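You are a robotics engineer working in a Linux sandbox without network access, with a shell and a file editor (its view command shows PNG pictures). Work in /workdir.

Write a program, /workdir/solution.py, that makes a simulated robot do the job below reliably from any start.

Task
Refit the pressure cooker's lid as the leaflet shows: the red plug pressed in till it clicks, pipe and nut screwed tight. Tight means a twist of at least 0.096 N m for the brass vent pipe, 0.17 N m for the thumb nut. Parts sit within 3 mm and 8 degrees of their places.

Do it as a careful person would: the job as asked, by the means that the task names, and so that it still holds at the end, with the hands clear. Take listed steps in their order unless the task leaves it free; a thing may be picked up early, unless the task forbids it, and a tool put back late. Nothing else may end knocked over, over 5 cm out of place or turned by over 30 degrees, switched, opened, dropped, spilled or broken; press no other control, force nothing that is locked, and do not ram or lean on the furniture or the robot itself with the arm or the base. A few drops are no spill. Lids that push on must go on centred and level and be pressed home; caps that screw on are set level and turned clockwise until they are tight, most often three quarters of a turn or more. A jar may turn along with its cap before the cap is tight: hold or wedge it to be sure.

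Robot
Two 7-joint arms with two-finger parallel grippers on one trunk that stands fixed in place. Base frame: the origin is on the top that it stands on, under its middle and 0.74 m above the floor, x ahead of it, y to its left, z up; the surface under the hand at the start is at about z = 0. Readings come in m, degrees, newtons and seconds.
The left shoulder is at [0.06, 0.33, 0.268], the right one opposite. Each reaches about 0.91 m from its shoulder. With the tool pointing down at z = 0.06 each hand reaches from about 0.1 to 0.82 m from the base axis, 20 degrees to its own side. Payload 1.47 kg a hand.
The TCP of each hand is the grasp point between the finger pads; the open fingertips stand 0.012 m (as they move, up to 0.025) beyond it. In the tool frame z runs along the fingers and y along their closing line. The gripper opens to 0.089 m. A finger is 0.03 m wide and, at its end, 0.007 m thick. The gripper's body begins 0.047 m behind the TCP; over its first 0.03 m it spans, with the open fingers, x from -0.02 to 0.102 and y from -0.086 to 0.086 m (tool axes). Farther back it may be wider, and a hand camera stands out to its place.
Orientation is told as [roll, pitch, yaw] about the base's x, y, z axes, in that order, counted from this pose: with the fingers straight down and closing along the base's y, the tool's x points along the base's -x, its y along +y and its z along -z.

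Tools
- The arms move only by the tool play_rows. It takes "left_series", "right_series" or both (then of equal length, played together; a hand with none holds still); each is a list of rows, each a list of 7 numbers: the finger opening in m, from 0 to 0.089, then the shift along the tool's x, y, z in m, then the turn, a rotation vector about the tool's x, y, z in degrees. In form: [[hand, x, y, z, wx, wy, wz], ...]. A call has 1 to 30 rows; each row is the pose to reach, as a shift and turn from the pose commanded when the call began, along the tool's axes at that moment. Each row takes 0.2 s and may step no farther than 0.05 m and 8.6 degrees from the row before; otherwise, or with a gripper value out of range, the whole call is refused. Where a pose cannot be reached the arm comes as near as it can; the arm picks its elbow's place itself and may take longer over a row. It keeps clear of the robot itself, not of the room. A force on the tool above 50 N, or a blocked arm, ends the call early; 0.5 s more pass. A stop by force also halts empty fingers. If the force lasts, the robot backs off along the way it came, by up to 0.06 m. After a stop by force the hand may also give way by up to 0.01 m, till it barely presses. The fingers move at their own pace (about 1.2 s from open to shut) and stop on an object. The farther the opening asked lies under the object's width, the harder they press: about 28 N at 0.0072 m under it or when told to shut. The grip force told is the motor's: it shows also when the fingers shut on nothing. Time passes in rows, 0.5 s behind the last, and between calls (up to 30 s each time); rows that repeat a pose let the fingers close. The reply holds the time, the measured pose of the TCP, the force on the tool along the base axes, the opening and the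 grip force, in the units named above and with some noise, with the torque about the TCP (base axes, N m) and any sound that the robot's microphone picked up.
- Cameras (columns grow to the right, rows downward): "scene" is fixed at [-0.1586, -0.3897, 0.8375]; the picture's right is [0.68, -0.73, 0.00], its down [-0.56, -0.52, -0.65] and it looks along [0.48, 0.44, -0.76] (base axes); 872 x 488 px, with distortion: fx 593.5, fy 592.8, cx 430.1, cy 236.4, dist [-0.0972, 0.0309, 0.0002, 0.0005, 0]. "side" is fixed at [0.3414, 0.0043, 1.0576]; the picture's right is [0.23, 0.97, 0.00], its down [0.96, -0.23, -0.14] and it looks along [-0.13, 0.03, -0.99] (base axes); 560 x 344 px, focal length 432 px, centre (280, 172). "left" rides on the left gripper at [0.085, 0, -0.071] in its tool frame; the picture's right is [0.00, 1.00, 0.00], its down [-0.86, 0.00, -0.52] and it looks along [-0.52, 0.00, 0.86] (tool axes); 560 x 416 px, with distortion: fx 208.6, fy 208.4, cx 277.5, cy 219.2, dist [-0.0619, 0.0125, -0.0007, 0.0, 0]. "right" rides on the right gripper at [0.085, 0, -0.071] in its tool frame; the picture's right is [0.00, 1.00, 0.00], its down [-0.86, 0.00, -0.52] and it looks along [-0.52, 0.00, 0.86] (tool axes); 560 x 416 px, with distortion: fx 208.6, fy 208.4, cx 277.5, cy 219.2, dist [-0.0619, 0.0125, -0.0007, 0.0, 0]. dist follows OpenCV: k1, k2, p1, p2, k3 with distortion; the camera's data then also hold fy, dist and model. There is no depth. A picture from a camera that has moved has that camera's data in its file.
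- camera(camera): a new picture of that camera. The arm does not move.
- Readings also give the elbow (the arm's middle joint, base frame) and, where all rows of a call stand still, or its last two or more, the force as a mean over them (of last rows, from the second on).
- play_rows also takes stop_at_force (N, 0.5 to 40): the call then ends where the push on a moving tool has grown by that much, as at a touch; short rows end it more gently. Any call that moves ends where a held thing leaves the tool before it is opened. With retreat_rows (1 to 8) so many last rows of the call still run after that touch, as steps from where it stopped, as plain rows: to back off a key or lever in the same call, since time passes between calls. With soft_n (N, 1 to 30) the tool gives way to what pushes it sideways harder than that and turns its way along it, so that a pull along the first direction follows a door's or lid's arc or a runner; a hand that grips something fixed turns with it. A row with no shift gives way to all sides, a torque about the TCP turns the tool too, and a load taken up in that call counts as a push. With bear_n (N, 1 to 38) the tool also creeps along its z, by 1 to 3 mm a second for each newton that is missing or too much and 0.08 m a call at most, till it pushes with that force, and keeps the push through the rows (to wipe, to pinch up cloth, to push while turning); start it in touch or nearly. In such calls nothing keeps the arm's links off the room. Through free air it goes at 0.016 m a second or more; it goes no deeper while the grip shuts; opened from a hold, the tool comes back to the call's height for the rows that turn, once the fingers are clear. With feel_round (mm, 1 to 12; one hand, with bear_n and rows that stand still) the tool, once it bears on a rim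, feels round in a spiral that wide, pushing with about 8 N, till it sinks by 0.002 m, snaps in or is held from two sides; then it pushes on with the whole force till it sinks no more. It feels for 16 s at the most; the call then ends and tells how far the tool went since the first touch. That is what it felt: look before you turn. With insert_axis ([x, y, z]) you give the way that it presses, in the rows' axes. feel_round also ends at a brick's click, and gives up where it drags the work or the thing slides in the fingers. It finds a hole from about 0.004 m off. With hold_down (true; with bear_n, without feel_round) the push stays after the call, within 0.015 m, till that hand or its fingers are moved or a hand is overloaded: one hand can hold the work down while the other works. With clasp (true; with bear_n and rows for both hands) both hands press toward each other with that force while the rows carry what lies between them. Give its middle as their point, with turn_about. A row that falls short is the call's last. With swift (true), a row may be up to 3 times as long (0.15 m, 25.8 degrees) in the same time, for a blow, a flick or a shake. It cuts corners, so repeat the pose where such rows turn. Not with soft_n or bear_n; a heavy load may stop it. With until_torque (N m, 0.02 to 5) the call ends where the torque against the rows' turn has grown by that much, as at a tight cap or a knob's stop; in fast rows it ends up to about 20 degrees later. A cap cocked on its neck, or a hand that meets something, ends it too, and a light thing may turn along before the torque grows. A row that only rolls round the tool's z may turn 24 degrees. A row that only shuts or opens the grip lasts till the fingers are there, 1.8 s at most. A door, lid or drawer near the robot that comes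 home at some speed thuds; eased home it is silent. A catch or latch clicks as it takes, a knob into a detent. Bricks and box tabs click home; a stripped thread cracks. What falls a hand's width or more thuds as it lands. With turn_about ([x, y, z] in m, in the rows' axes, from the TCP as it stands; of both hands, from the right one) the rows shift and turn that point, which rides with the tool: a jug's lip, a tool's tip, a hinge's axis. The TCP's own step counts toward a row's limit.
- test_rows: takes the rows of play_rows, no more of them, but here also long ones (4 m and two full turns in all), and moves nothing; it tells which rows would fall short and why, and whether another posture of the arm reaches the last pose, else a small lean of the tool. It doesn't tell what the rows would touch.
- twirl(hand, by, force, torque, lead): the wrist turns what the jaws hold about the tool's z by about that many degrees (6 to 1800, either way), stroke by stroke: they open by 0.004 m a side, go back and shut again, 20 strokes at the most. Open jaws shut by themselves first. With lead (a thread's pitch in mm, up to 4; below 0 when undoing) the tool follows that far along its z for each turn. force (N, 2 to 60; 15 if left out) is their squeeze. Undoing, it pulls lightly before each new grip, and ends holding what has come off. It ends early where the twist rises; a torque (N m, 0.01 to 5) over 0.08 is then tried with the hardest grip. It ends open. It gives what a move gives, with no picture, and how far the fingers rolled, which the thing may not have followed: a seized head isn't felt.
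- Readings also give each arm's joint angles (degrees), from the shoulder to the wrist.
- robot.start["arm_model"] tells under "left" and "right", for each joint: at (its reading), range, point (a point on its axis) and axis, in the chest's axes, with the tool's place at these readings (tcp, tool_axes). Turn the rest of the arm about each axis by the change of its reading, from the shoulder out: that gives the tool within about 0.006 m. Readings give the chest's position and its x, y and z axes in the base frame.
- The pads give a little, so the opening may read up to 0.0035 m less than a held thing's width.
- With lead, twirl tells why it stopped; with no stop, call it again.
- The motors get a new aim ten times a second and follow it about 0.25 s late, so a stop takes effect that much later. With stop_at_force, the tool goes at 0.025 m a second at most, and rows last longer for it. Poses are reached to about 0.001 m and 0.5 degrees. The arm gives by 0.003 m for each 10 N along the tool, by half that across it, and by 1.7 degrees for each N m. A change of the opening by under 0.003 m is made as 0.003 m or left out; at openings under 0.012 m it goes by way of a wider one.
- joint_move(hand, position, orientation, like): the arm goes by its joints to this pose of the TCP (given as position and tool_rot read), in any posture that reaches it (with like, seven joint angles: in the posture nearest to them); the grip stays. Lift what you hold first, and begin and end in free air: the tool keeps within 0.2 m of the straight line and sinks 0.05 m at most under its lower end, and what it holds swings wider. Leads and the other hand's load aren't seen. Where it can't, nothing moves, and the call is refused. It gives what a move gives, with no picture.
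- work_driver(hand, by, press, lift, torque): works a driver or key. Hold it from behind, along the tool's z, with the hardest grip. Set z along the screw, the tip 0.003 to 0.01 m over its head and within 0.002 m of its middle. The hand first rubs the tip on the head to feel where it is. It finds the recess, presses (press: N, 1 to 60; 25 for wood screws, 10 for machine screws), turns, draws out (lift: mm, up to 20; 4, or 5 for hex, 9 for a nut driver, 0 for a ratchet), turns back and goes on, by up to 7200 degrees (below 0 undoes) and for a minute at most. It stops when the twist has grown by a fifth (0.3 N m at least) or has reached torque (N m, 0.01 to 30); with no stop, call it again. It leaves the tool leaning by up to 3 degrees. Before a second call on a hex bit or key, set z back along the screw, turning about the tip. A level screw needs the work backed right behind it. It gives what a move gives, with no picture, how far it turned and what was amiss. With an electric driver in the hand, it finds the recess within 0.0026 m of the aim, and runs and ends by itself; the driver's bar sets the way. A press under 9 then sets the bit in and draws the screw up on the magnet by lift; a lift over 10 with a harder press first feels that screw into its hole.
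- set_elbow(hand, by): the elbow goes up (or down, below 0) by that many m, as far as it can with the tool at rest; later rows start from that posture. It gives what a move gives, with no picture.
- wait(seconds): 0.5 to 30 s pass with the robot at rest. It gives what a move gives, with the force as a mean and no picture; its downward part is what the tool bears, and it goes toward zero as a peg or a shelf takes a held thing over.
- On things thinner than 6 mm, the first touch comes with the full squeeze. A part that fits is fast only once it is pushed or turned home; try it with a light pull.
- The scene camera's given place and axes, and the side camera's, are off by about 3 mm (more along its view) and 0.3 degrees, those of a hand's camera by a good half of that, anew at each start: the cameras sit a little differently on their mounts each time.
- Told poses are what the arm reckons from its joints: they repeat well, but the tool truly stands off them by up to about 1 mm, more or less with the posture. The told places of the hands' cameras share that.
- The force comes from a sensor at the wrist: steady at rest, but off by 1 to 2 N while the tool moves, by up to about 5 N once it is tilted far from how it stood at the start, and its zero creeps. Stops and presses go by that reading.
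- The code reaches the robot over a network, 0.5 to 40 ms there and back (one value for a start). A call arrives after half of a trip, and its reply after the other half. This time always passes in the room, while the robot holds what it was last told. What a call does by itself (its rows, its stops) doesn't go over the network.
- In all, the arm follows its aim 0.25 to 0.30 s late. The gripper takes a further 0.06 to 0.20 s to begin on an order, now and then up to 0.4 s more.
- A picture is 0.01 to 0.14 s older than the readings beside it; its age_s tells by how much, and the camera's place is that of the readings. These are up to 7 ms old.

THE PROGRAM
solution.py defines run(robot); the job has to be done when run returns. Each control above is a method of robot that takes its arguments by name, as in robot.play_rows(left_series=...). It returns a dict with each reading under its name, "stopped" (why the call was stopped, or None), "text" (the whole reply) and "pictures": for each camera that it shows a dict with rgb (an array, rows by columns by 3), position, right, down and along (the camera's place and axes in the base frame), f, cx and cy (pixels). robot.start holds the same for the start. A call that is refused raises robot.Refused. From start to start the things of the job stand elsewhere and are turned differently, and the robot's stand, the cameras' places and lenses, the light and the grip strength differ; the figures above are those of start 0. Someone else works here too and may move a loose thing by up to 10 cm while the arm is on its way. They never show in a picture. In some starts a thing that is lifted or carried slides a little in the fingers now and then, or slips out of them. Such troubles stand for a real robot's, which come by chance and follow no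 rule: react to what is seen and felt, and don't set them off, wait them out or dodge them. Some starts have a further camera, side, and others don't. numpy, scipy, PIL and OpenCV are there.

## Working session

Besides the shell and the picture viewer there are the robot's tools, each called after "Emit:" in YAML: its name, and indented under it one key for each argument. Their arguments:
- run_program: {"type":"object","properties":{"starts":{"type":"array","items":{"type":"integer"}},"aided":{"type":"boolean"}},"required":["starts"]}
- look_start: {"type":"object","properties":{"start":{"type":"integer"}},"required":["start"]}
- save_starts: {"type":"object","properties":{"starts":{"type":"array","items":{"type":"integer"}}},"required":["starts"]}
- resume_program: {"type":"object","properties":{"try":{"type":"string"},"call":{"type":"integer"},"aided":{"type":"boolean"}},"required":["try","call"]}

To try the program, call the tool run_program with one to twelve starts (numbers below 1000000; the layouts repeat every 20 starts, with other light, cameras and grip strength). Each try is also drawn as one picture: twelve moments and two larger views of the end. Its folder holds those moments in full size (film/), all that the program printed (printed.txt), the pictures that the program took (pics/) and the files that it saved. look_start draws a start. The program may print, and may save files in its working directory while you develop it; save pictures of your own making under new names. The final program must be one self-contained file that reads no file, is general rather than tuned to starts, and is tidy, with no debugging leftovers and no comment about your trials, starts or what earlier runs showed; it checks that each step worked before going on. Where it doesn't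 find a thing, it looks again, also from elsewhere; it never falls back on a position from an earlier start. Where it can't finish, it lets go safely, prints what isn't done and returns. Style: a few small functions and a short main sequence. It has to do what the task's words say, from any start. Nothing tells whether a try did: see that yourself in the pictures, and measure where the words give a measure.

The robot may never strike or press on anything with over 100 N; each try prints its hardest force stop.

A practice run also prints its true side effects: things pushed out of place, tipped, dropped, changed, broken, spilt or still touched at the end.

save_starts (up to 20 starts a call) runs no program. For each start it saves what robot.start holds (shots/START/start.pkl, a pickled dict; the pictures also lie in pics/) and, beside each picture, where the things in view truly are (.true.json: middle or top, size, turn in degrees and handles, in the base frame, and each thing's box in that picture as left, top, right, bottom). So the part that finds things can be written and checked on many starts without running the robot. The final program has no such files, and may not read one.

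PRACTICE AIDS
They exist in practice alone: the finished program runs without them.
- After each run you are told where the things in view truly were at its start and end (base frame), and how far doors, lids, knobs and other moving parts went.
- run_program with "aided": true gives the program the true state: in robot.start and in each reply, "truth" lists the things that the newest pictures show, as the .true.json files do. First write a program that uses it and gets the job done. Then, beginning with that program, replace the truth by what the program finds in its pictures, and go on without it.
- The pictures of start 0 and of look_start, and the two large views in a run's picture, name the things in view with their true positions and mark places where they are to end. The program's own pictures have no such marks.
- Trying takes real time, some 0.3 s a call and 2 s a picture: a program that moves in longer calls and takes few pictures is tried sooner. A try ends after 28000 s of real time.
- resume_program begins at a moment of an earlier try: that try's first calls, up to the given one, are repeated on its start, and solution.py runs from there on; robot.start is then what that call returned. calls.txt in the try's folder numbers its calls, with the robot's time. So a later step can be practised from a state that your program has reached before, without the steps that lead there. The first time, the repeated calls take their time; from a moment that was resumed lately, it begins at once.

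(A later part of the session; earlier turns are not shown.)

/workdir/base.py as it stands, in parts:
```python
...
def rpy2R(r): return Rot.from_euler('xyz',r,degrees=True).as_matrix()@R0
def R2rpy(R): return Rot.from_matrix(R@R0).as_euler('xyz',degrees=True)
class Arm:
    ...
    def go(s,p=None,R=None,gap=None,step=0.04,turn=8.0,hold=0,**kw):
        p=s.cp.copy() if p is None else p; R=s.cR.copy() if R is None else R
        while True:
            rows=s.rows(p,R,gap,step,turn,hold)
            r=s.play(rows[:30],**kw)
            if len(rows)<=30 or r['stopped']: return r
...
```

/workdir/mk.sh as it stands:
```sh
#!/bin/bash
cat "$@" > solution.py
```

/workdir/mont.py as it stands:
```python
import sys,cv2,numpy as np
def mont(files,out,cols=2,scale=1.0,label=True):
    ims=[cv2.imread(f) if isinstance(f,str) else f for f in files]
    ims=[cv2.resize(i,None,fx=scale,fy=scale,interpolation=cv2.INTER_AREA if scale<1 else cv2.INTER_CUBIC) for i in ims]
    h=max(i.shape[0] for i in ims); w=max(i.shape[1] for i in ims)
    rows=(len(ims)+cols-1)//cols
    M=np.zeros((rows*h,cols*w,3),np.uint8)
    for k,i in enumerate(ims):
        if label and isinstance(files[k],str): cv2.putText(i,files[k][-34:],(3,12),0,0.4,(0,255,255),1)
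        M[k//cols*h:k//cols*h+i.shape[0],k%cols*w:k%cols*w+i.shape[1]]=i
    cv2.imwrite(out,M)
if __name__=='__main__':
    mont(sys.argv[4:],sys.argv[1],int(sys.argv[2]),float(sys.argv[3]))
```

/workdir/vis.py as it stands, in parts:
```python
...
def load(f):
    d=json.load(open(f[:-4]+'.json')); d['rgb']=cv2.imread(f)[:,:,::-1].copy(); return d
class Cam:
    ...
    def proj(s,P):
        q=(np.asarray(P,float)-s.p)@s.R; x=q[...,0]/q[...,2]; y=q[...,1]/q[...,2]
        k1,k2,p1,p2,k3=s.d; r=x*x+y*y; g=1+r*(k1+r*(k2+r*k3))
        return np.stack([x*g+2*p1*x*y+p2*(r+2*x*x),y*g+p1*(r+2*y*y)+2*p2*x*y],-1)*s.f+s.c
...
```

View /workdir/v/a.png

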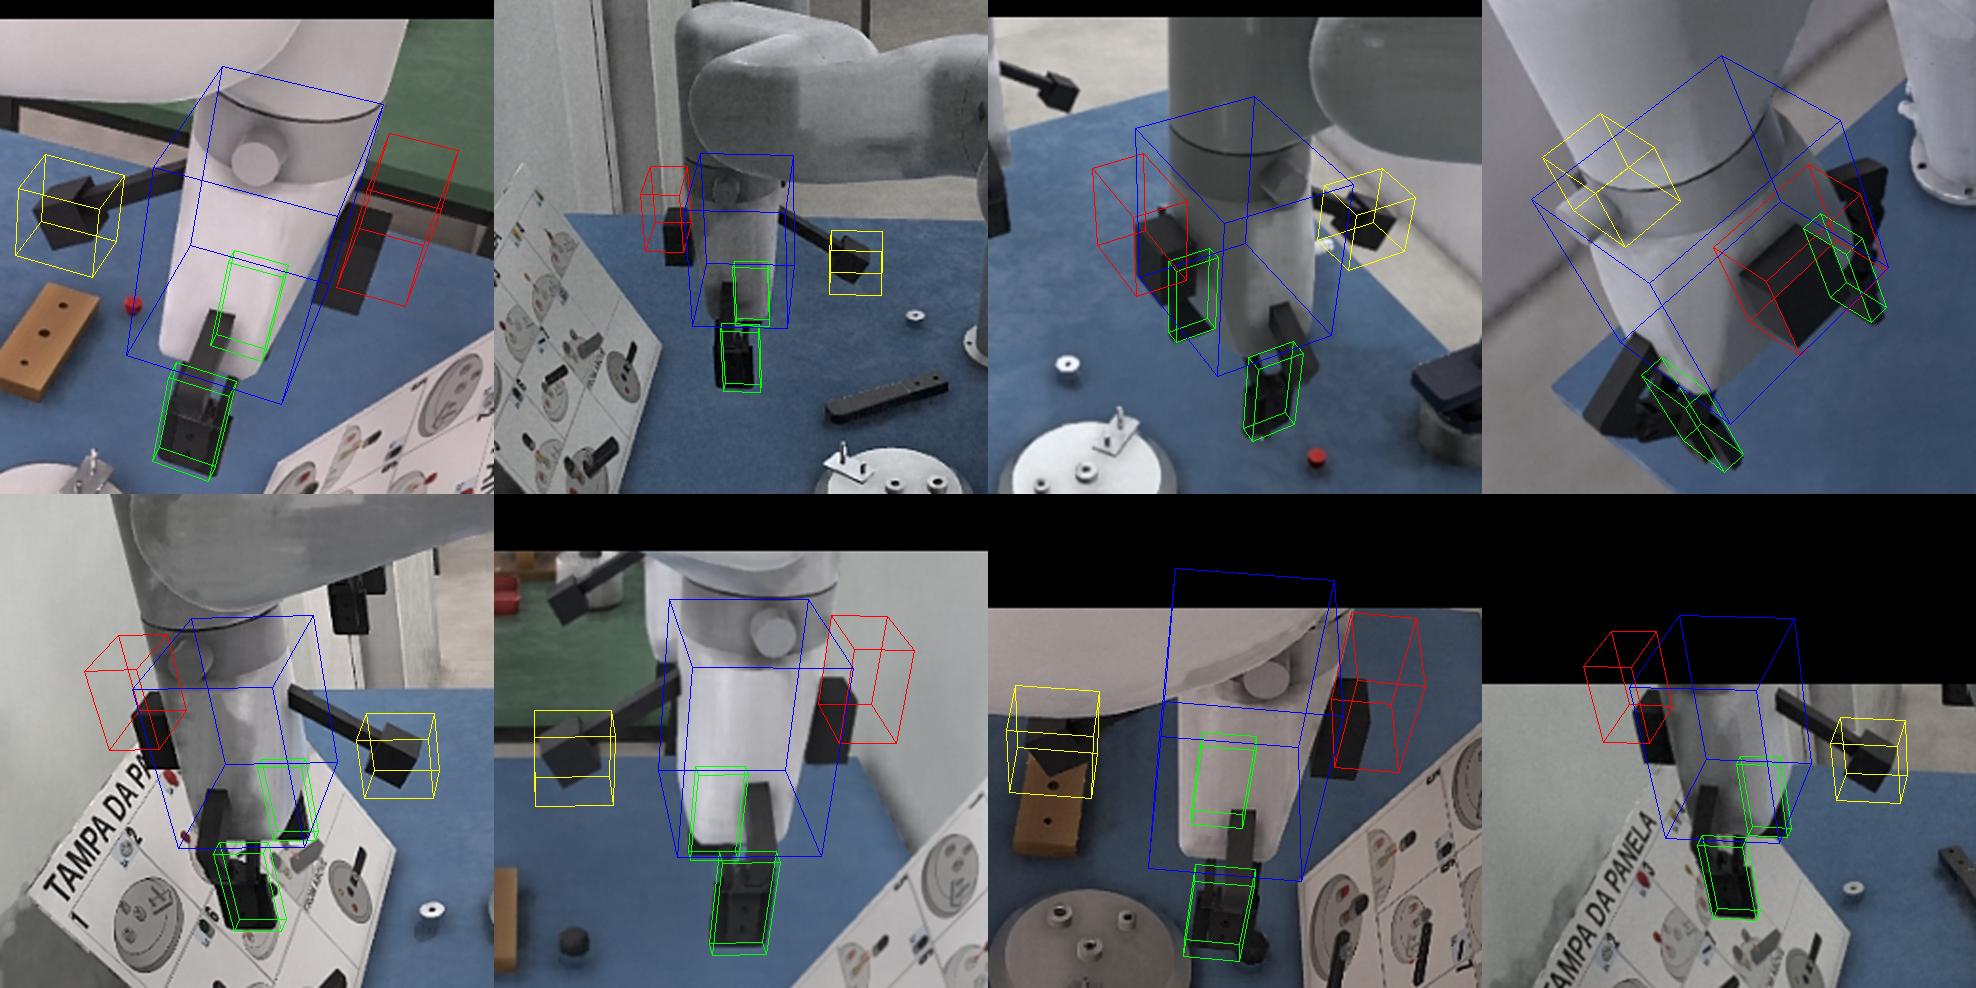

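```bash
cd /workdir; cat > kin.py <<'E'
import numpy as np, pickle
from scipy.spatial.transform import Rotation as Rot
from base import rpy2R,R2rpy
def rot(axis,a):
    K=np.array([[0,-axis[2],axis[1]],[axis[2],0,-axis[0]],[-axis[1],axis[0],0]])
    return np.eye(3)+np.sin(a)*K+(1-np.cos(a))*K@K
class Kin:
    def __init__(s,start,name):
        m=start['arm_model'][name]; C=np.array(start['chest axes']).T; c=np.array(start['chest position'])
        s.at=np.array(m['at']); s.rng=np.array(m['range']); s.pt=np.array(m['point'])@C.T+c
        s.ax=np.array(m['axis'])@C.T; s.ax/=np.linalg.norm(s.ax,axis=1)[:,None]
        s.tcp=C@m['tcp']+c; s.R=C@np.array(m['tool_axes']).T
    def fk(s,q):
        R=np.eye(3); t=np.zeros(3); P=[];A=[]
        for p,a,d in zip(s.pt,s.ax,np.radians(q-s.at)):
            P.append(R@p+t); A.append(R@a); Q=rot(a,d); t=t+R@(p-Q@p); R=R@Q
        return R@s.tcp+t,R@s.R,np.array(P),np.array(A)
    def step(s,q,p,R,n=3,bias=None):
        for _ in range(n):
            p0,R0,P,A=s.fk(q); J=np.r_[np.cross(A,p0-P).T,A.T]
            e=np.r_[p-p0,Rot.from_matrix(R@R0.T).as_rotvec()]
            dq=J.T@np.linalg.solve(J@J.T+1e-6*np.eye(6),e); q=q+np.degrees(dq)
        return q
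    def line(s,q,p,R,n=40):
        p0,R0,_,_=s.fk(q); w=Rot.from_matrix(R0.T@R).as_rotvec()
        for k in range(1,n+1): q=s.step(q,p0+(p-p0)*k/n,R0@Rot.from_rotvec(w*k/n).as_matrix(),2)
        return q
if __name__=='__main__':
    np.set_printoptions(precision=1,suppress=True)
    st=pickle.load(open('shots/0/start.pkl','rb'))
    K=Kin(st,'left'); q=K.at.copy()
    for yaw in (0,45,90,180):
        q=K.line(q,np.array([0.33,0.08,0.16]),rpy2R([0,0,yaw])); print(q)
    print('''obs [  74.8  -16.8  -31.2  143.7  -11.1   51.3 -128.4] [ 67.3 -15.7 -23.9 143.8  -8.1  50.9 -85.7] [ 62.8 -15.3 -19.6 143.8  -6.5  50.9 -42.1] [ 52.1 -14.6  -9.2 144.   -2.9  50.4  44.9]''')
    K=Kin(st,'right'); q=K.at.copy()
    q=K.line(q,np.array([0.3,-0.42,0.3]),rpy2R([0,0,0])); print(q,'obs [51.4, -69.6, -38.7, 138.4, -36.8, 102.9, -153.7]')
    for n in ('left','right'):
        K=Kin(st,n); p,R,P,A=K.fk(np.zeros(7)); np.set_printoptions(precision=4); print(p,R,P,A,sep='\n')
E
python3 kin.py
```

```text
[  76.1  -17.   -32.5  143.6  -11.6   51.4 -128. ]
[ 69.7 -16.  -26.3 143.7  -9.   51.1 -85. ]
[ 63.7 -15.3 -20.5 143.8  -6.8  50.8 -41.8]
[ 52.5 -14.6  -9.5 143.8  -3.1  50.6  45.2]
obs [  74.8  -16.8  -31.2  143.7  -11.1   51.3 -128.4] [ 67.3 -15.7 -23.9 143.8  -8.1  50.9 -85.7] [ 62.8 -15.3 -19.6 143.8  -6.5  50.9 -42.1] [ 52.1 -14.6  -9.2 144.   -2.9  50.4  44.9]
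[  51.9  -69.5  -38.7  138.2  -37.   103.1 -153.5] obs [51.4, -69.6, -38.7, 138.4, -36.8, 102.9, -153.7]
[-0.0409  0.3298  1.1502]
[[-1.     -0.0003 -0.0001]
 [ 0.0003 -1.     -0.    ]
 [-0.0001 -0.      1.    ]]
[[ 0.0601  0.3299  0.2679]
 [ 0.0601  0.3299  0.2679]
 [ 0.06    0.3299  0.561 ]
 [ 0.1126  0.3299  0.5609]
 [ 0.035   0.3299  0.9033]
 [ 0.035   0.3299  0.9033]
 [-0.041   0.3299  1.0004]]
[[ 0.      0.     -1.    ]
 [ 0.0002  1.      0.    ]
 [ 0.     -0.     -1.    ]
 [ 0.0002  1.     -0.    ]
 [ 0.0001 -0.     -1.    ]
 [ 0.0003  1.      0.    ]
 [ 0.0001  0.     -1.    ]]
[-0.0411 -0.3302  1.1501]
[[-1.     -0.0001  0.0001]
 [ 0.0001 -1.     -0.    ]
 [ 0.0001 -0.      1.    ]]
[[ 0.0599 -0.3301  0.2679]
 [ 0.0599 -0.3301  0.2679]
 [ 0.0599 -0.3301  0.5609]
 [ 0.1124 -0.3301  0.5609]
 [ 0.0349 -0.3301  0.9034]
 [ 0.0349 -0.3301  0.9034]
 [-0.0411 -0.3302  1.0003]]
[[ 0.      0.      1.    ]
 [ 0.0001  1.      0.    ]
 [ 0.0001  0.      1.    ]
 [ 0.0002  1.      0.    ]
 [ 0.     -0.      1.    ]
 [ 0.0002  1.     -0.    ]
 [ 0.0001 -0.      1.    ]]
```

```bash
cd /workdir
cat > e4.py <<'E'
def sweep(A,p,y0,y1,pitch=0):
    n=int(np.ceil(abs(y1-y0)/90))
    for k in range(1,n+1): A.go(p,rpy2R([0,pitch,y0+(y1-y0)*k/n]))
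def run(robot):
    np.set_printoptions(suppress=True)
    T={t['name']:t for t in robot.start['truth']}
    lid=np.array(T['small cooker lid']['centre']); a=np.radians(T['small cooker lid']['yaw']); lid[:2]-=0.0015*np.array([np.cos(a),np.sin(a)])
    L=Arm(robot,'left'); Rr=Arm(robot,'right')
    for A,B,s in ((L,Rr,1),(Rr,L,-1)):
        B.go([0.3,-s*0.25,0.3]); B.go([0.3,-s*0.40,0.28],rpy2R([0,0,-s*30]))
        A.go([0.3,s*0.1,0.25],rpy2R([0,0,s*10]));y0=s*10
        for yaw in (10,90,170,250):
            sweep(A,[lid[0],lid[1],0.14],y0,s*yaw); y0=s*yaw; r=A.go(hold=2)
            print(A.name,A.p,R2rpy(A.R).round(1),A.q,r['stopped']); robot.camera(camera=A.name)
        A.go([lid[0],lid[1],0.085],hold=3); print(A.p,A.q); robot.camera(camera=A.name)
        A.go([lid[0],lid[1],0.14]); sweep(A,[lid[0],lid[1],0.14],y0,s*130)
        A.go(lid*[1,1,0]+[0,0,0.10]-A.cR@[0.07,0,0],hold=3); print(A.p,A.q); robot.camera(camera=A.name)
        sweep(A,[0.3,s*0.1,0.25],s*130,s*10)
E
./mk.sh base.py e4.py
```

```text
(no output)
```

Emit:
run_program:
  starts: [0,5,9,16]
  aided: true

```text
start 0: the program ran to its end; ended at 61 s after 46 calls; force stops 0; side effects: none; picture: runs/007_start0/film.png
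truly, at the start (base frame, m): small cooker lid middle [0.222, -0.067, 0.03], turned 116.0 degrees; yellow pressure pin middle [0.385, 0.144, 0.011], turned 44.0 degrees; valve weight middle [0.385, 0.229, 0.016], turned -109.0 degrees; black lid handle middle [0.407, -0.168, 0.008], turned 101.0 degrees; red safety plug middle [0.236, 0.083, 0.01], turned 117.0 degrees; brass vent pipe middle [0.272, 0.383, 0.01], turned -157.0 degrees; thumb nut middle [0.287, -0.224, 0.007], turned 157.0 degrees; leaflet middle [0.558, 0.029, 0.133], turned -90.0 degrees; valve board middle [0.23, 0.27, 0.009], turned -90.0 degrees
truly, at the end (base frame, m): small cooker lid middle [0.222, -0.067, 0.03], turned 116.0 degrees; yellow pressure pin middle [0.385, 0.144, 0.011], turned 44.0 degrees; valve weight middle [0.385, 0.229, 0.016], turned -109.0 degrees; black lid handle middle [0.407, -0.168, 0.008], turned 101.0 degrees; red safety plug middle [0.236, 0.083, 0.01], turned 117.0 degrees; brass vent pipe middle [0.272, 0.383, 0.01], turned -157.0 degrees; thumb nut middle [0.287, -0.224, 0.007], turned 157.0 degrees; valve board middle [0.23, 0.27, 0.009], turned -90.0 degrees; leaflet middle [0.558, 0.029, 0.133], turned -90.0 degrees
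left [0.2997 0.1004 0.2499] [ 0.  -0.1  9.9] [  69.6  -30.3  -21.9  139.4  -11.7   69.5 -115.5] None
left [ 0.2227 -0.0685  0.1403] [-0.  -0.1 89.7] [ 68.2  -0.5  -0.4 133.    0.   47.6 -22.5] None
left [ 0.2228 -0.0685  0.1399] [  0.1  -0.1 170. ] [ 65.8  -0.5   2.  133.1   0.2  47.4  57.6] None
left [ 0.2224 -0.0682  0.1399] [   0.2   -0.2 -109.9] [ 63.4  -0.7   4.4 133.5   0.1  47.  137.8] None
[ 0.2227 -0.0685  0.0848] [ 63.    6.    4.8 136.1  -0.8  38.  138.4]
[ 0.1778 -0.0144  0.1002] [ 61.9  -7.7   9.4 148.8   1.8  38.9  19.9]
right [ 0.2999 -0.0997  0.25  ] [  0.   -0.1 -10. ] [  75.4  -31.6  -26.6  139.2  -14.5   70.1 -112.7] None
right [ 0.2226 -0.0683  0.1402] [  0.1  -0.1 -90. ] [ 63.9 -25.   -5.7 156.4  -3.4  48.6 -29.1] None
right [ 0.2226 -0.0683  0.1404] [   0.    -0.2 -169.9] [ 50.  -25.1   8.2 156.3   4.9  48.8  44.1] None
right [ 0.2228 -0.0682  0.1402] [  0.1   0.1 110.1] [ 35.8 -26.7  22.7 156.   13.2  49.8 117.7] None
[ 0.2228 -0.0684  0.0848] [ 34.4 -17.6  25.7 160.   12.7  36.8 118.7]
[ 0.1771 -0.1223  0.1003] [ 59.  -37.5   2.  172.2   1.6  45.1   9.5]

start 5: the program ran to its end; ended at 64 s after 46 calls; force stops 0; side effects: none; picture: runs/007_start5/film.png
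truly, at the start (base frame, m): small cooker lid middle [0.339, 0.082, 0.03], turned 83.0 degrees; yellow pressure pin middle [0.07, 0.121, 0.011], turned 139.0 degrees; valve weight middle [0.179, 0.094, 0.016], turned 166.0 degrees; black lid handle middle [0.231, -0.146, 0.008], turned 104.0 degrees; red safety plug middle [0.294, 0.41, 0.01], turned -139.0 degrees; brass vent pipe middle [0.161, 0.285, 0.01], turned -86.0 degrees; thumb nut middle [0.396, -0.127, 0.007], turned 51.0 degrees; leaflet middle [0.578, 0.047, 0.133], turned -93.0 degrees; valve board middle [0.23, 0.32, 0.009], turned -90.0 degrees
truly, at the end (base frame, m): small cooker lid middle [0.339, 0.082, 0.03], turned 83.0 degrees; yellow pressure pin middle [0.07, 0.121, 0.011], turned 139.0 degrees; valve weight middle [0.179, 0.094, 0.016], turned 166.0 degrees; black lid handle middle [0.231, -0.146, 0.008], turned 104.0 degrees; red safety plug middle [0.294, 0.41, 0.01], turned -139.0 degrees; brass vent pipe middle [0.161, 0.285, 0.01], turned -86.0 degrees; thumb nut middle [0.396, -0.127, 0.007], turned 51.0 degrees; valve board middle [0.23, 0.32, 0.009], turned -90.0 degrees; leaflet middle [0.578, 0.047, 0.133], turned -93.0 degrees
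left [0.2994 0.1002 0.2497] [-0.1  0.   9.7] [  79.9  -33.   -30.2  139.2  -16.9   70.8 -110.8] None
left [0.3386 0.0804 0.1399] [ 0.1 -0.2 89.8] [ 67.4 -12.  -25.3 144.1  -7.   47.1 -42.8] None
left [0.339  0.0804 0.14  ] [  0.2  -0.1 170.1] [ 56.4 -11.3 -14.6 144.3  -3.6  46.7  34.6] None
left [0.3386 0.0805 0.1399] [  -0.2    0.  -110. ] [ 49.1 -10.9  -7.3 144.2  -1.8  46.8 113.3] None
[0.3386 0.0806 0.0848] [ 48.7  -3.5  -7.  147.5  -0.6  36.1 112.3]
[0.2933 0.1341 0.1001] [ 60.1 -21.  -21.5 160.  -12.   40.2  -0.9]
right [ 0.2999 -0.1001  0.2496] [ -0.1   0.2 -10.1] [  22.9  -29.2   17.8  139.3    9.2   69.2 -134.7] None
right [0.339  0.0804 0.1398] [  0.    0.  -89.9] [ 21.6  13.4  35.8 118.6 -10.1  51.  -27. ] None
right [0.339  0.0809 0.1402] [  -0.2   -0.2 -170. ] [ 30.4  12.2  26.4 118.6  -6.7  50.7  50.6] None
right [0.339  0.0805 0.1401] [  0.1  -0.1 109.9] [ 38.4  11.5  18.  118.6  -4.4  50.6 129. ] None
[0.3385 0.0804 0.0848] [ 39.3  17.2  17.  121.4  -7.2  42.4 131. ]
[0.2936 0.0268 0.1002] [ 22.7   4.   34.3 136.2  -3.9  40.5  10. ]

start 9: the program ran to its end; ended at 65 s after 46 calls; force stops 0; side effects: none; picture: runs/007_start9/film.png
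truly, at the start (base frame, m): small cooker lid middle [0.285, 0.054, 0.03], turned -90.0 degrees; yellow pressure pin middle [0.166, 0.021, 0.011], turned 6.0 degrees; valve weight middle [0.427, 0.079, 0.016], turned 111.0 degrees; black lid handle middle [0.266, -0.208, 0.008], turned -94.0 degrees; red safety plug middle [0.138, 0.19, 0.01], turned 103.0 degrees; brass vent pipe middle [0.264, 0.386, 0.01], turned -13.0 degrees; thumb nut middle [0.249, -0.324, 0.007], turned 89.0 degrees; leaflet middle [0.574, -0.03, 0.133], turned -88.0 degrees; valve board middle [0.23, 0.27, 0.009], turned -90.0 degrees
truly, at the end (base frame, m): small cooker lid middle [0.285, 0.054, 0.03], turned -90.0 degrees; yellow pressure pin middle [0.166, 0.021, 0.011], turned 6.0 degrees; valve weight middle [0.427, 0.079, 0.016], turned 111.0 degrees; black lid handle middle [0.266, -0.208, 0.008], turned -94.0 degrees; red safety plug middle [0.138, 0.19, 0.01], turned 103.0 degrees; brass vent pipe middle [0.264, 0.386, 0.01], turned -13.0 degrees; thumb nut middle [0.249, -0.324, 0.007], turned 89.0 degrees; valve board middle [0.23, 0.27, 0.009], turned -90.0 degrees; leaflet middle [0.574, -0.03, 0.133], turned -88.0 degrees
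left [0.3001 0.1    0.25  ] [-0.2  0.1  9.9] [  62.3  -29.1  -16.   139.5   -8.    68.8 -118.9] None
left [0.2849 0.056  0.1406] [ 0.   0.2 90.1] [ 50.7 -15.   -0.1 148.1   0.1  46.7 -39.4] None
left [0.2848 0.0558 0.1397] [  0.    0.2 169.9] [ 39.5 -15.2  11.3 148.1   3.9  46.7  37.5] None
left [0.2848 0.0559 0.1396] [   0.     0.2 -110.1] [ 30.7 -15.6  20.  147.9   7.   47.1 115.2] None
[0.2848 0.0557 0.0856] [ 29.5  -7.6  21.7 151.3   4.5  35.9 117.3]
[0.24   0.1092 0.0997] [ 47.6 -24.4   3.5 163.9   2.3  40.3  -0.6]
right [ 0.3002 -0.0997  0.2499] [-0.1 -0.1 -9.9] [  58.5  -28.5  -12.5  139.4   -6.5   68.6 -120.3] None
right [0.2852 0.0552 0.1395] [  0.    0.  -89.9] [ 55.4   2.3   4.3 129.8  -0.2  47.9 -30.2] None
right [0.2854 0.0551 0.1399] [   0.     0.  -169.8] [ 55.4   2.3   4.3 129.8  -0.2  47.9  49.7] None
right [0.2856 0.0551 0.1397] [ -0.1   0.1 110. ] [ 55.5   2.3   4.2 129.8  -0.4  47.8 130. ] None
[0.285  0.0547 0.0848] [ 61.3   8.4  -1.6 132.8   0.2  38.7 129.6]
[0.24   0.0016 0.0998] [ 56.5  -5.1   5.  146.3   0.9  38.9  10.9]

start 16: the program ran to its end; ended at 63 s after 46 calls; force stops 0; side effects: none; picture: runs/007_start16/film.png
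truly, at the start (base frame, m): small cooker lid middle [0.266, -0.019, 0.03], turned -101.0 degrees; yellow pressure pin middle [0.442, 0.014, 0.011], turned 69.0 degrees; valve weight middle [0.316, 0.31, 0.016], turned -19.0 degrees; black lid handle middle [0.268, -0.257, 0.008], turned 179.0 degrees; red safety plug middle [0.241, -0.158, 0.01], turned 146.0 degrees; brass vent pipe middle [0.168, 0.128, 0.01], turned 154.0 degrees; thumb nut middle [0.408, -0.146, 0.007], turned -11.0 degrees; leaflet middle [0.584, -0.05, 0.133], turned -90.0 degrees; valve board middle [0.23, 0.22, 0.009], turned -90.0 degrees
truly, at the end (base frame, m): small cooker lid middle [0.266, -0.019, 0.03], turned -101.0 degrees; yellow pressure pin middle [0.442, 0.014, 0.011], turned 69.0 degrees; valve weight middle [0.316, 0.31, 0.016], turned -19.0 degrees; black lid handle middle [0.268, -0.257, 0.008], turned 179.0 degrees; red safety plug middle [0.241, -0.158, 0.01], turned 146.0 degrees; brass vent pipe middle [0.168, 0.128, 0.01], turned 154.0 degrees; thumb nut middle [0.408, -0.146, 0.007], turned -11.0 degrees; leaflet middle [0.584, -0.05, 0.133], turned -90.0 degrees; valve board middle [0.23, 0.22, 0.009], turned -90.0 degrees
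left [0.2999 0.1003 0.2495] [0.1 0.1 9.7] [  60.7  -28.8  -14.6  139.4   -7.4   68.8 -119.6] None
left [ 0.2664 -0.0172  0.1393] [ 0.2  0.1 89.7] [ 55.   -5.3   4.2 138.5   0.9  46.8 -31.7] None
left [ 0.2663 -0.0173  0.1403] [ -0.1  -0.2 170.1] [ 49.6  -5.2   9.6 138.2   1.3  47.2  48.4] None
left [ 0.2664 -0.0174  0.1399] [  -0.1   -0.1 -110.2] [ 44.3  -5.4  14.8 138.5   2.1  46.8 127.4] None
[ 0.2661 -0.0174  0.0842] [ 43.9   1.7  15.3 141.6  -0.5  36.7 129.5]
[0.2212 0.0359 0.0998] [ 49.2 -13.3  12.5 154.1   4.4  39.2   8.1]
right [ 0.2999 -0.0998  0.2495] [ -0.1  -0.3 -10. ] [  50.6  -28.1   -5.7  139.7   -3.2   68.2 -123.3] None
right [ 0.2665 -0.0175  0.1399] [ -0.3   0.1 -90. ] [ 42.3 -11.1  14.  144.1   4.1  46.8 -36.7] None
right [ 0.2666 -0.0174  0.1395] [   0.2    0.1 -170. ] [ 33.4 -11.6  23.  144.1   6.   46.9  42. ] None
right [ 0.2666 -0.0178  0.1395] [  0.2   0.  110. ] [ 23.9 -12.7  32.3 144.1   9.4  47.2 119.2] None
[ 0.2664 -0.0175  0.0849] [ 22.4  -4.1  34.5 147.4   4.1  36.1 123.4]
[ 0.2214 -0.0717  0.0996] [ 39.5 -20.7  20.1 160.   10.5  40.    0.5]
```

```bash
cd /workdir; python3 - <<'E'
import cv2,glob,numpy as np
from mont import mont
o=[]
for s in (0,5,9,16):
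    f=[x for x in sorted(glob.glob(f'runs/007_start{s}/pics/*.png')) if '000_' not in x]
    o+=[cv2.imread(f[k])[40:330,130:430] for k in (1,4,5,8,10,11)]
mont(o,'v/a.png',6,1.1)
E
```

```text
(no output)
```

View /workdir/v/a.png

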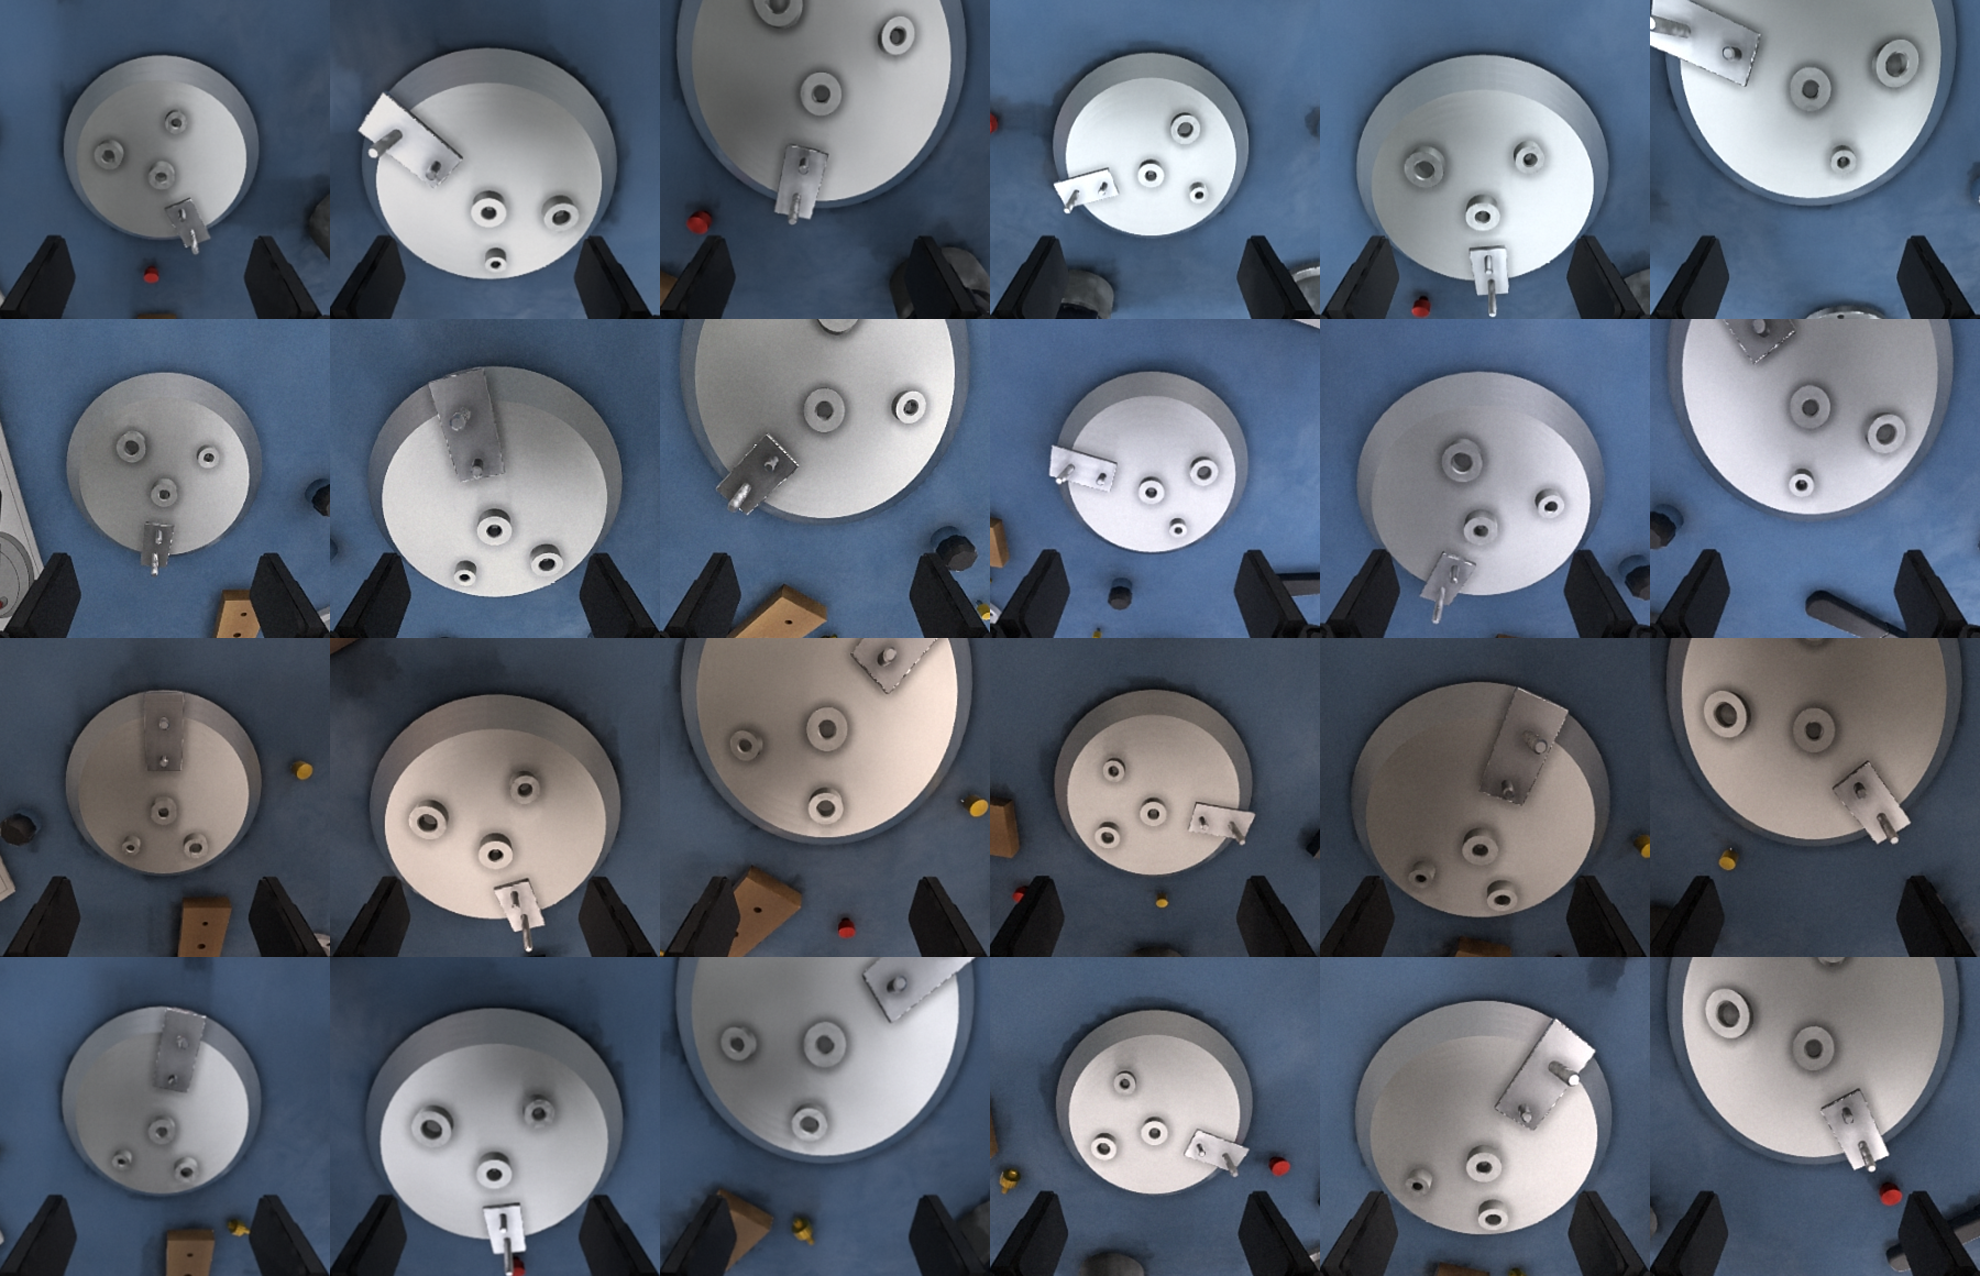

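```bash
cd /workdir; cat >> vis.py <<'E'
from scipy.optimize import least_squares
def Rz(a): return np.array([[np.cos(a),-np.sin(a),0],[np.sin(a),np.cos(a),0],[0,0,1]])
def circle(x,y,z,r,n):
    a=np.arange(n)*2*np.pi/n; c,s=np.cos(a),np.sin(a)
    return np.stack([np.c_[x+r*c,y+r*s,z+0*a],np.c_[x+r*c-1e-4*s,y+r*s+1e-4*c,z+0*a]],1)
def line(a,b,n):
    a=np.array(a,float);b=np.array(b,float); P=a+(b-a)*((np.arange(n)+.5)/n)[:,None]
    return np.stack([P,P+(b-a)*1e-3],1)
def edge_img(rgb): return cv2.GaussianBlur(np.sqrt(rgb.astype(np.float32)),(0,0),0.6)
def find_edges(img,uv,nrm,reach):
    s=np.arange(-reach-1.5,reach+1.51,.25)
    pts=(uv[:,None]+s[None,:,None]*nrm[:,None]).astype(np.float32)
    v=cv2.remap(img,pts[...,0],pts[...,1],cv2.INTER_CUBIC,borderMode=cv2.BORDER_REPLICATE).reshape(len(uv),len(s),-1)
    g=np.linalg.norm(v[:,4:]-v[:,:-4],axis=2); s=s[2:-2]
    pk=(g[:,1:-1]>=g[:,:-2])&(g[:,1:-1]>g[:,2:])
    k=np.argmax(g[:,1:-1]*pk*np.exp(-.5*(s[1:-1]/reach)**2*2),1)+1; i=np.arange(len(uv))
    a,b,c=g[i,k-1],g[i,k],g[i,k+1]
    off=s[k]+.25*np.clip(.5*(a-c)/(a-2*b+c-1e-9),-1,1)
    return off,b*pk[i,k-1]
def fit_edges(imgs,model,x,reaches=(6,4,2.5,1.5,1.2,1.2),prior=None,ok=None):
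    """model(x)-> list over views of (N,2,2) pixel pairs"""
    x=np.array(x,float)
    for reach in reaches:
        T=[]
        for img,U in zip(imgs,model(x)):
            t=U[:,1]-U[:,0]; n=t[:,::-1]*[1,-1]/np.linalg.norm(t,axis=1)[:,None]
            off,g=find_edges(img,U[:,0],n,reach)
            u=U[:,0]; vis=(u[:,0]>4)&(u[:,0]<555)&(u[:,1]>4)&(u[:,1]<370)&~((u[:,1]>250)&(abs(u[:,0]-278)>70))
            T.append((n,np.sum(n*u,1)+off,np.clip(g/0.6,0,1)*vis))
        def res(x):
            r=[w*(np.sum(n*U[:,0],1)-d) for U,(n,d,w) in zip(model(x),T)]
            return np.concatenate(r+([prior(x)] if prior else []))
        x=least_squares(res,x,loss='cauchy',f_scale=reach/4,x_scale=1e-3,diff_step=None,max_nfev=8).x
    return x,T,[np.sum(n*U[:,0],1)-d for U,(n,d,w) in zip(model(x),T)]
E
cat > t3.py <<'E'
from vis import *
from mont import mont
np.set_printoptions(precision=2,suppress=True,linewidth=170)
names='rimR rimZ topR topZ bz cR plugx plugy plugR pinx piny pinR x0 x1 hw pz'.split()
G0=np.array([90,11,74,26,36,10,-36,-30,11,-36,30,8.5,34,88,13,30])*1e-3
def lid(G):
    rimR,rimZ,topR,topZ,bz,cR,px,py,pR,qx,qy,qR,x0,x1,hw,pz=G
    return [circle(0,0,rimZ,rimR,90),circle(0,0,topZ,topR,90),circle(0,0,bz,cR,24),circle(px,py,bz,pR,24),circle(qx,qy,bz,qR,24),
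      line((x0,-hw,pz),(x1,-hw,pz),20),line((x0,hw,pz),(x1,hw,pz),20),line((x0,-hw,pz),(x0,hw,pz),10),line((x1,-hw,pz),(x1,hw,pz),10)]
init={0:(.2227,-.0683,116),5:(.3388,.0805,83),9:(.285,.0555,-90),16:(.2663,-.0175,-101)}
out=[]
for s in init:
  F=[x for x in sorted(glob.glob(f'runs/007_start{s}/pics/*.png')) if '000_' not in x]
  for h in ('left','right'):
    pics=[load(f) for f in F if h in f]; imgs=[edge_img(p['rgb']) for p in pics]
    def model(x,G=None):
        G=x[9:] if len(x)>9 else G0
        E=np.concatenate(lid(G))@Rz(x[2]).T+[x[0],x[1],0]
        return [Cam(p,x[3:9]).proj(E) for p in pics]
    x=np.r_[init[s][:2],np.radians(init[s][2]),np.zeros(6)]
    x,_,_=fit_edges(imgs,model,x,(8,5,3),prior=lambda x:x[6:9]*100)
    x,T,r=fit_edges(imgs,model,np.r_[x,G0],(3,2,1.5,1.2,1.2),prior=lambda x:np.r_[x[6:9]*100,(x[9+4]-.036)*1e4,(x[9+7]+x[9+10])*1e4])
    print(s,h,x[:2]*1e3,np.degrees(x[2]).round(2),x[3:6]*1e3,np.degrees(x[6:9]),[np.median(abs(a[t[2]>.5])).round(2) for a,t in zip(r,T)]); print('   ',x[9:]*1e3)
    if s==0:
      for k in (2,4,5):
        S=2.2; im=cv2.resize(pics[k]['rgb'][:,:,::-1],None,fx=S,fy=S,interpolation=cv2.INTER_CUBIC)
        for u in model(x)[k][:,0]: cv2.circle(im,tuple((((u+.5)*S-.5)*16).astype(int)),16,(0,0,255),-1,cv2.LINE_AA,4)
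        out.append(im[60:660,290:930])
mont(out,'v/a.png',3)
print(names)
E
time python3 t3.py
```

```text
0 left [221.21 -67.99] 116.17 [  1.15 -22.34  38.48] [ 0.17  0.09 -0.23] [np.float64(0.13), np.float64(0.16), np.float64(0.17), np.float64(0.13), np.float64(0.15), np.float64(0.14)]
    [ 90.19 -32.69  74.01 -18.05  -8.42  11.04 -36.04 -30.    11.04 -35.96  30.     8.02  34.82  87.67  13.44 -14.73]
0 right [221.27 -65.97] 116.15 [-0.49 -0.35  0.81] [-0.19  0.14 -0.01] [np.float64(0.13), np.float64(0.15), np.float64(0.14), np.float64(0.11), np.float64(0.14), np.float64(0.13)]
    [ 89.8   12.03  73.76  26.53  36.    10.98 -35.96 -29.92  10.97 -35.88  29.91   7.98  34.36  87.66  13.36  29.92]
5 left [339.46  82.42] 82.67 [-1.42  0.91  0.22] [-0.13  0.04 -0.28] [np.float64(0.17), np.float64(0.15), np.float64(0.13), np.float64(0.19), np.float64(0.19), np.float64(0.16)]
    [ 89.94  12.12  73.95  26.34  36.    11.   -35.91 -30.12  11.   -36.08  29.87   8.03  34.73  87.68  13.67  30.45]
5 right [339.36  81.19] 82.56 [ 0.85  1.91 -2.67] [-0.27 -0.14 -0.09] [np.float64(0.16), np.float64(0.17), np.float64(0.12), np.float64(0.19), np.float64(0.16), np.float64(0.15)]
    [ 90.01  12.04  73.96  26.49  36.    11.02 -36.   -30.01  11.03 -36.03  30.01   8.01  34.77  87.86  13.45  29.99]
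9 left [285.96  54.64] -89.7 [-1.33 -0.65 -0.4 ] [-0.09  0.18 -0.27] [np.float64(0.18), np.float64(0.22), np.float64(0.19), np.float64(0.14), np.float64(0.14), np.float64(0.13)]
    [ 90.11  11.94  73.98  26.49  36.19  10.99 -35.99 -30.03  11.02 -35.95  30.05   8.    34.77  88.14  13.52  29.55]
9 right [286.44  52.67] -90.02 [ 1.08 -0.6   2.75] [-0.2   0.1  -0.06] [np.float64(0.16), np.float64(0.12), np.float64(0.12), np.float64(0.18), np.float64(0.18), np.float64(0.23)]
    [ 90.    11.81  73.9   26.47  36.    11.03 -35.88 -29.95  11.03 -35.93  29.96   8.02  34.46  88.    13.64  29.81]
16 left [267.78 -19.65] -101.2 [-0.14 -0.03  2.11] [ 0.05  0.04 -0.09] [np.float64(0.16), np.float64(0.18), np.float64(0.16), np.float64(0.18), np.float64(0.24), np.float64(0.16)]
    [ 90.41  11.5   74.14  26.51  35.96  11.03 -35.95 -30.07  11.03 -36.13  30.06   8.05  34.65  88.44  13.56  29.73]
16 right [265.9  -20.34] -101.35 [-0.37  4.88 -4.81] [0.04 0.01 0.09] [np.float64(0.2), np.float64(0.14), np.float64(0.27), np.float64(0.15), np.float64(0.18), np.float64(0.17)]
    [ 90.22  18.65  74.11  33.28  42.9   11.03 -36.02 -30.09  11.06 -36.12  29.94   8.    34.24  88.05  13.62  37.14]
['rimR', 'rimZ', 'topR', 'topZ', 'bz', 'cR', 'plugx', 'plugy', 'plugR', 'pinx', 'piny', 'pinR', 'x0', 'x1', 'hw', 'pz']
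real	0m12.426s
user	0m23.177s
sys	0m0.179s
```

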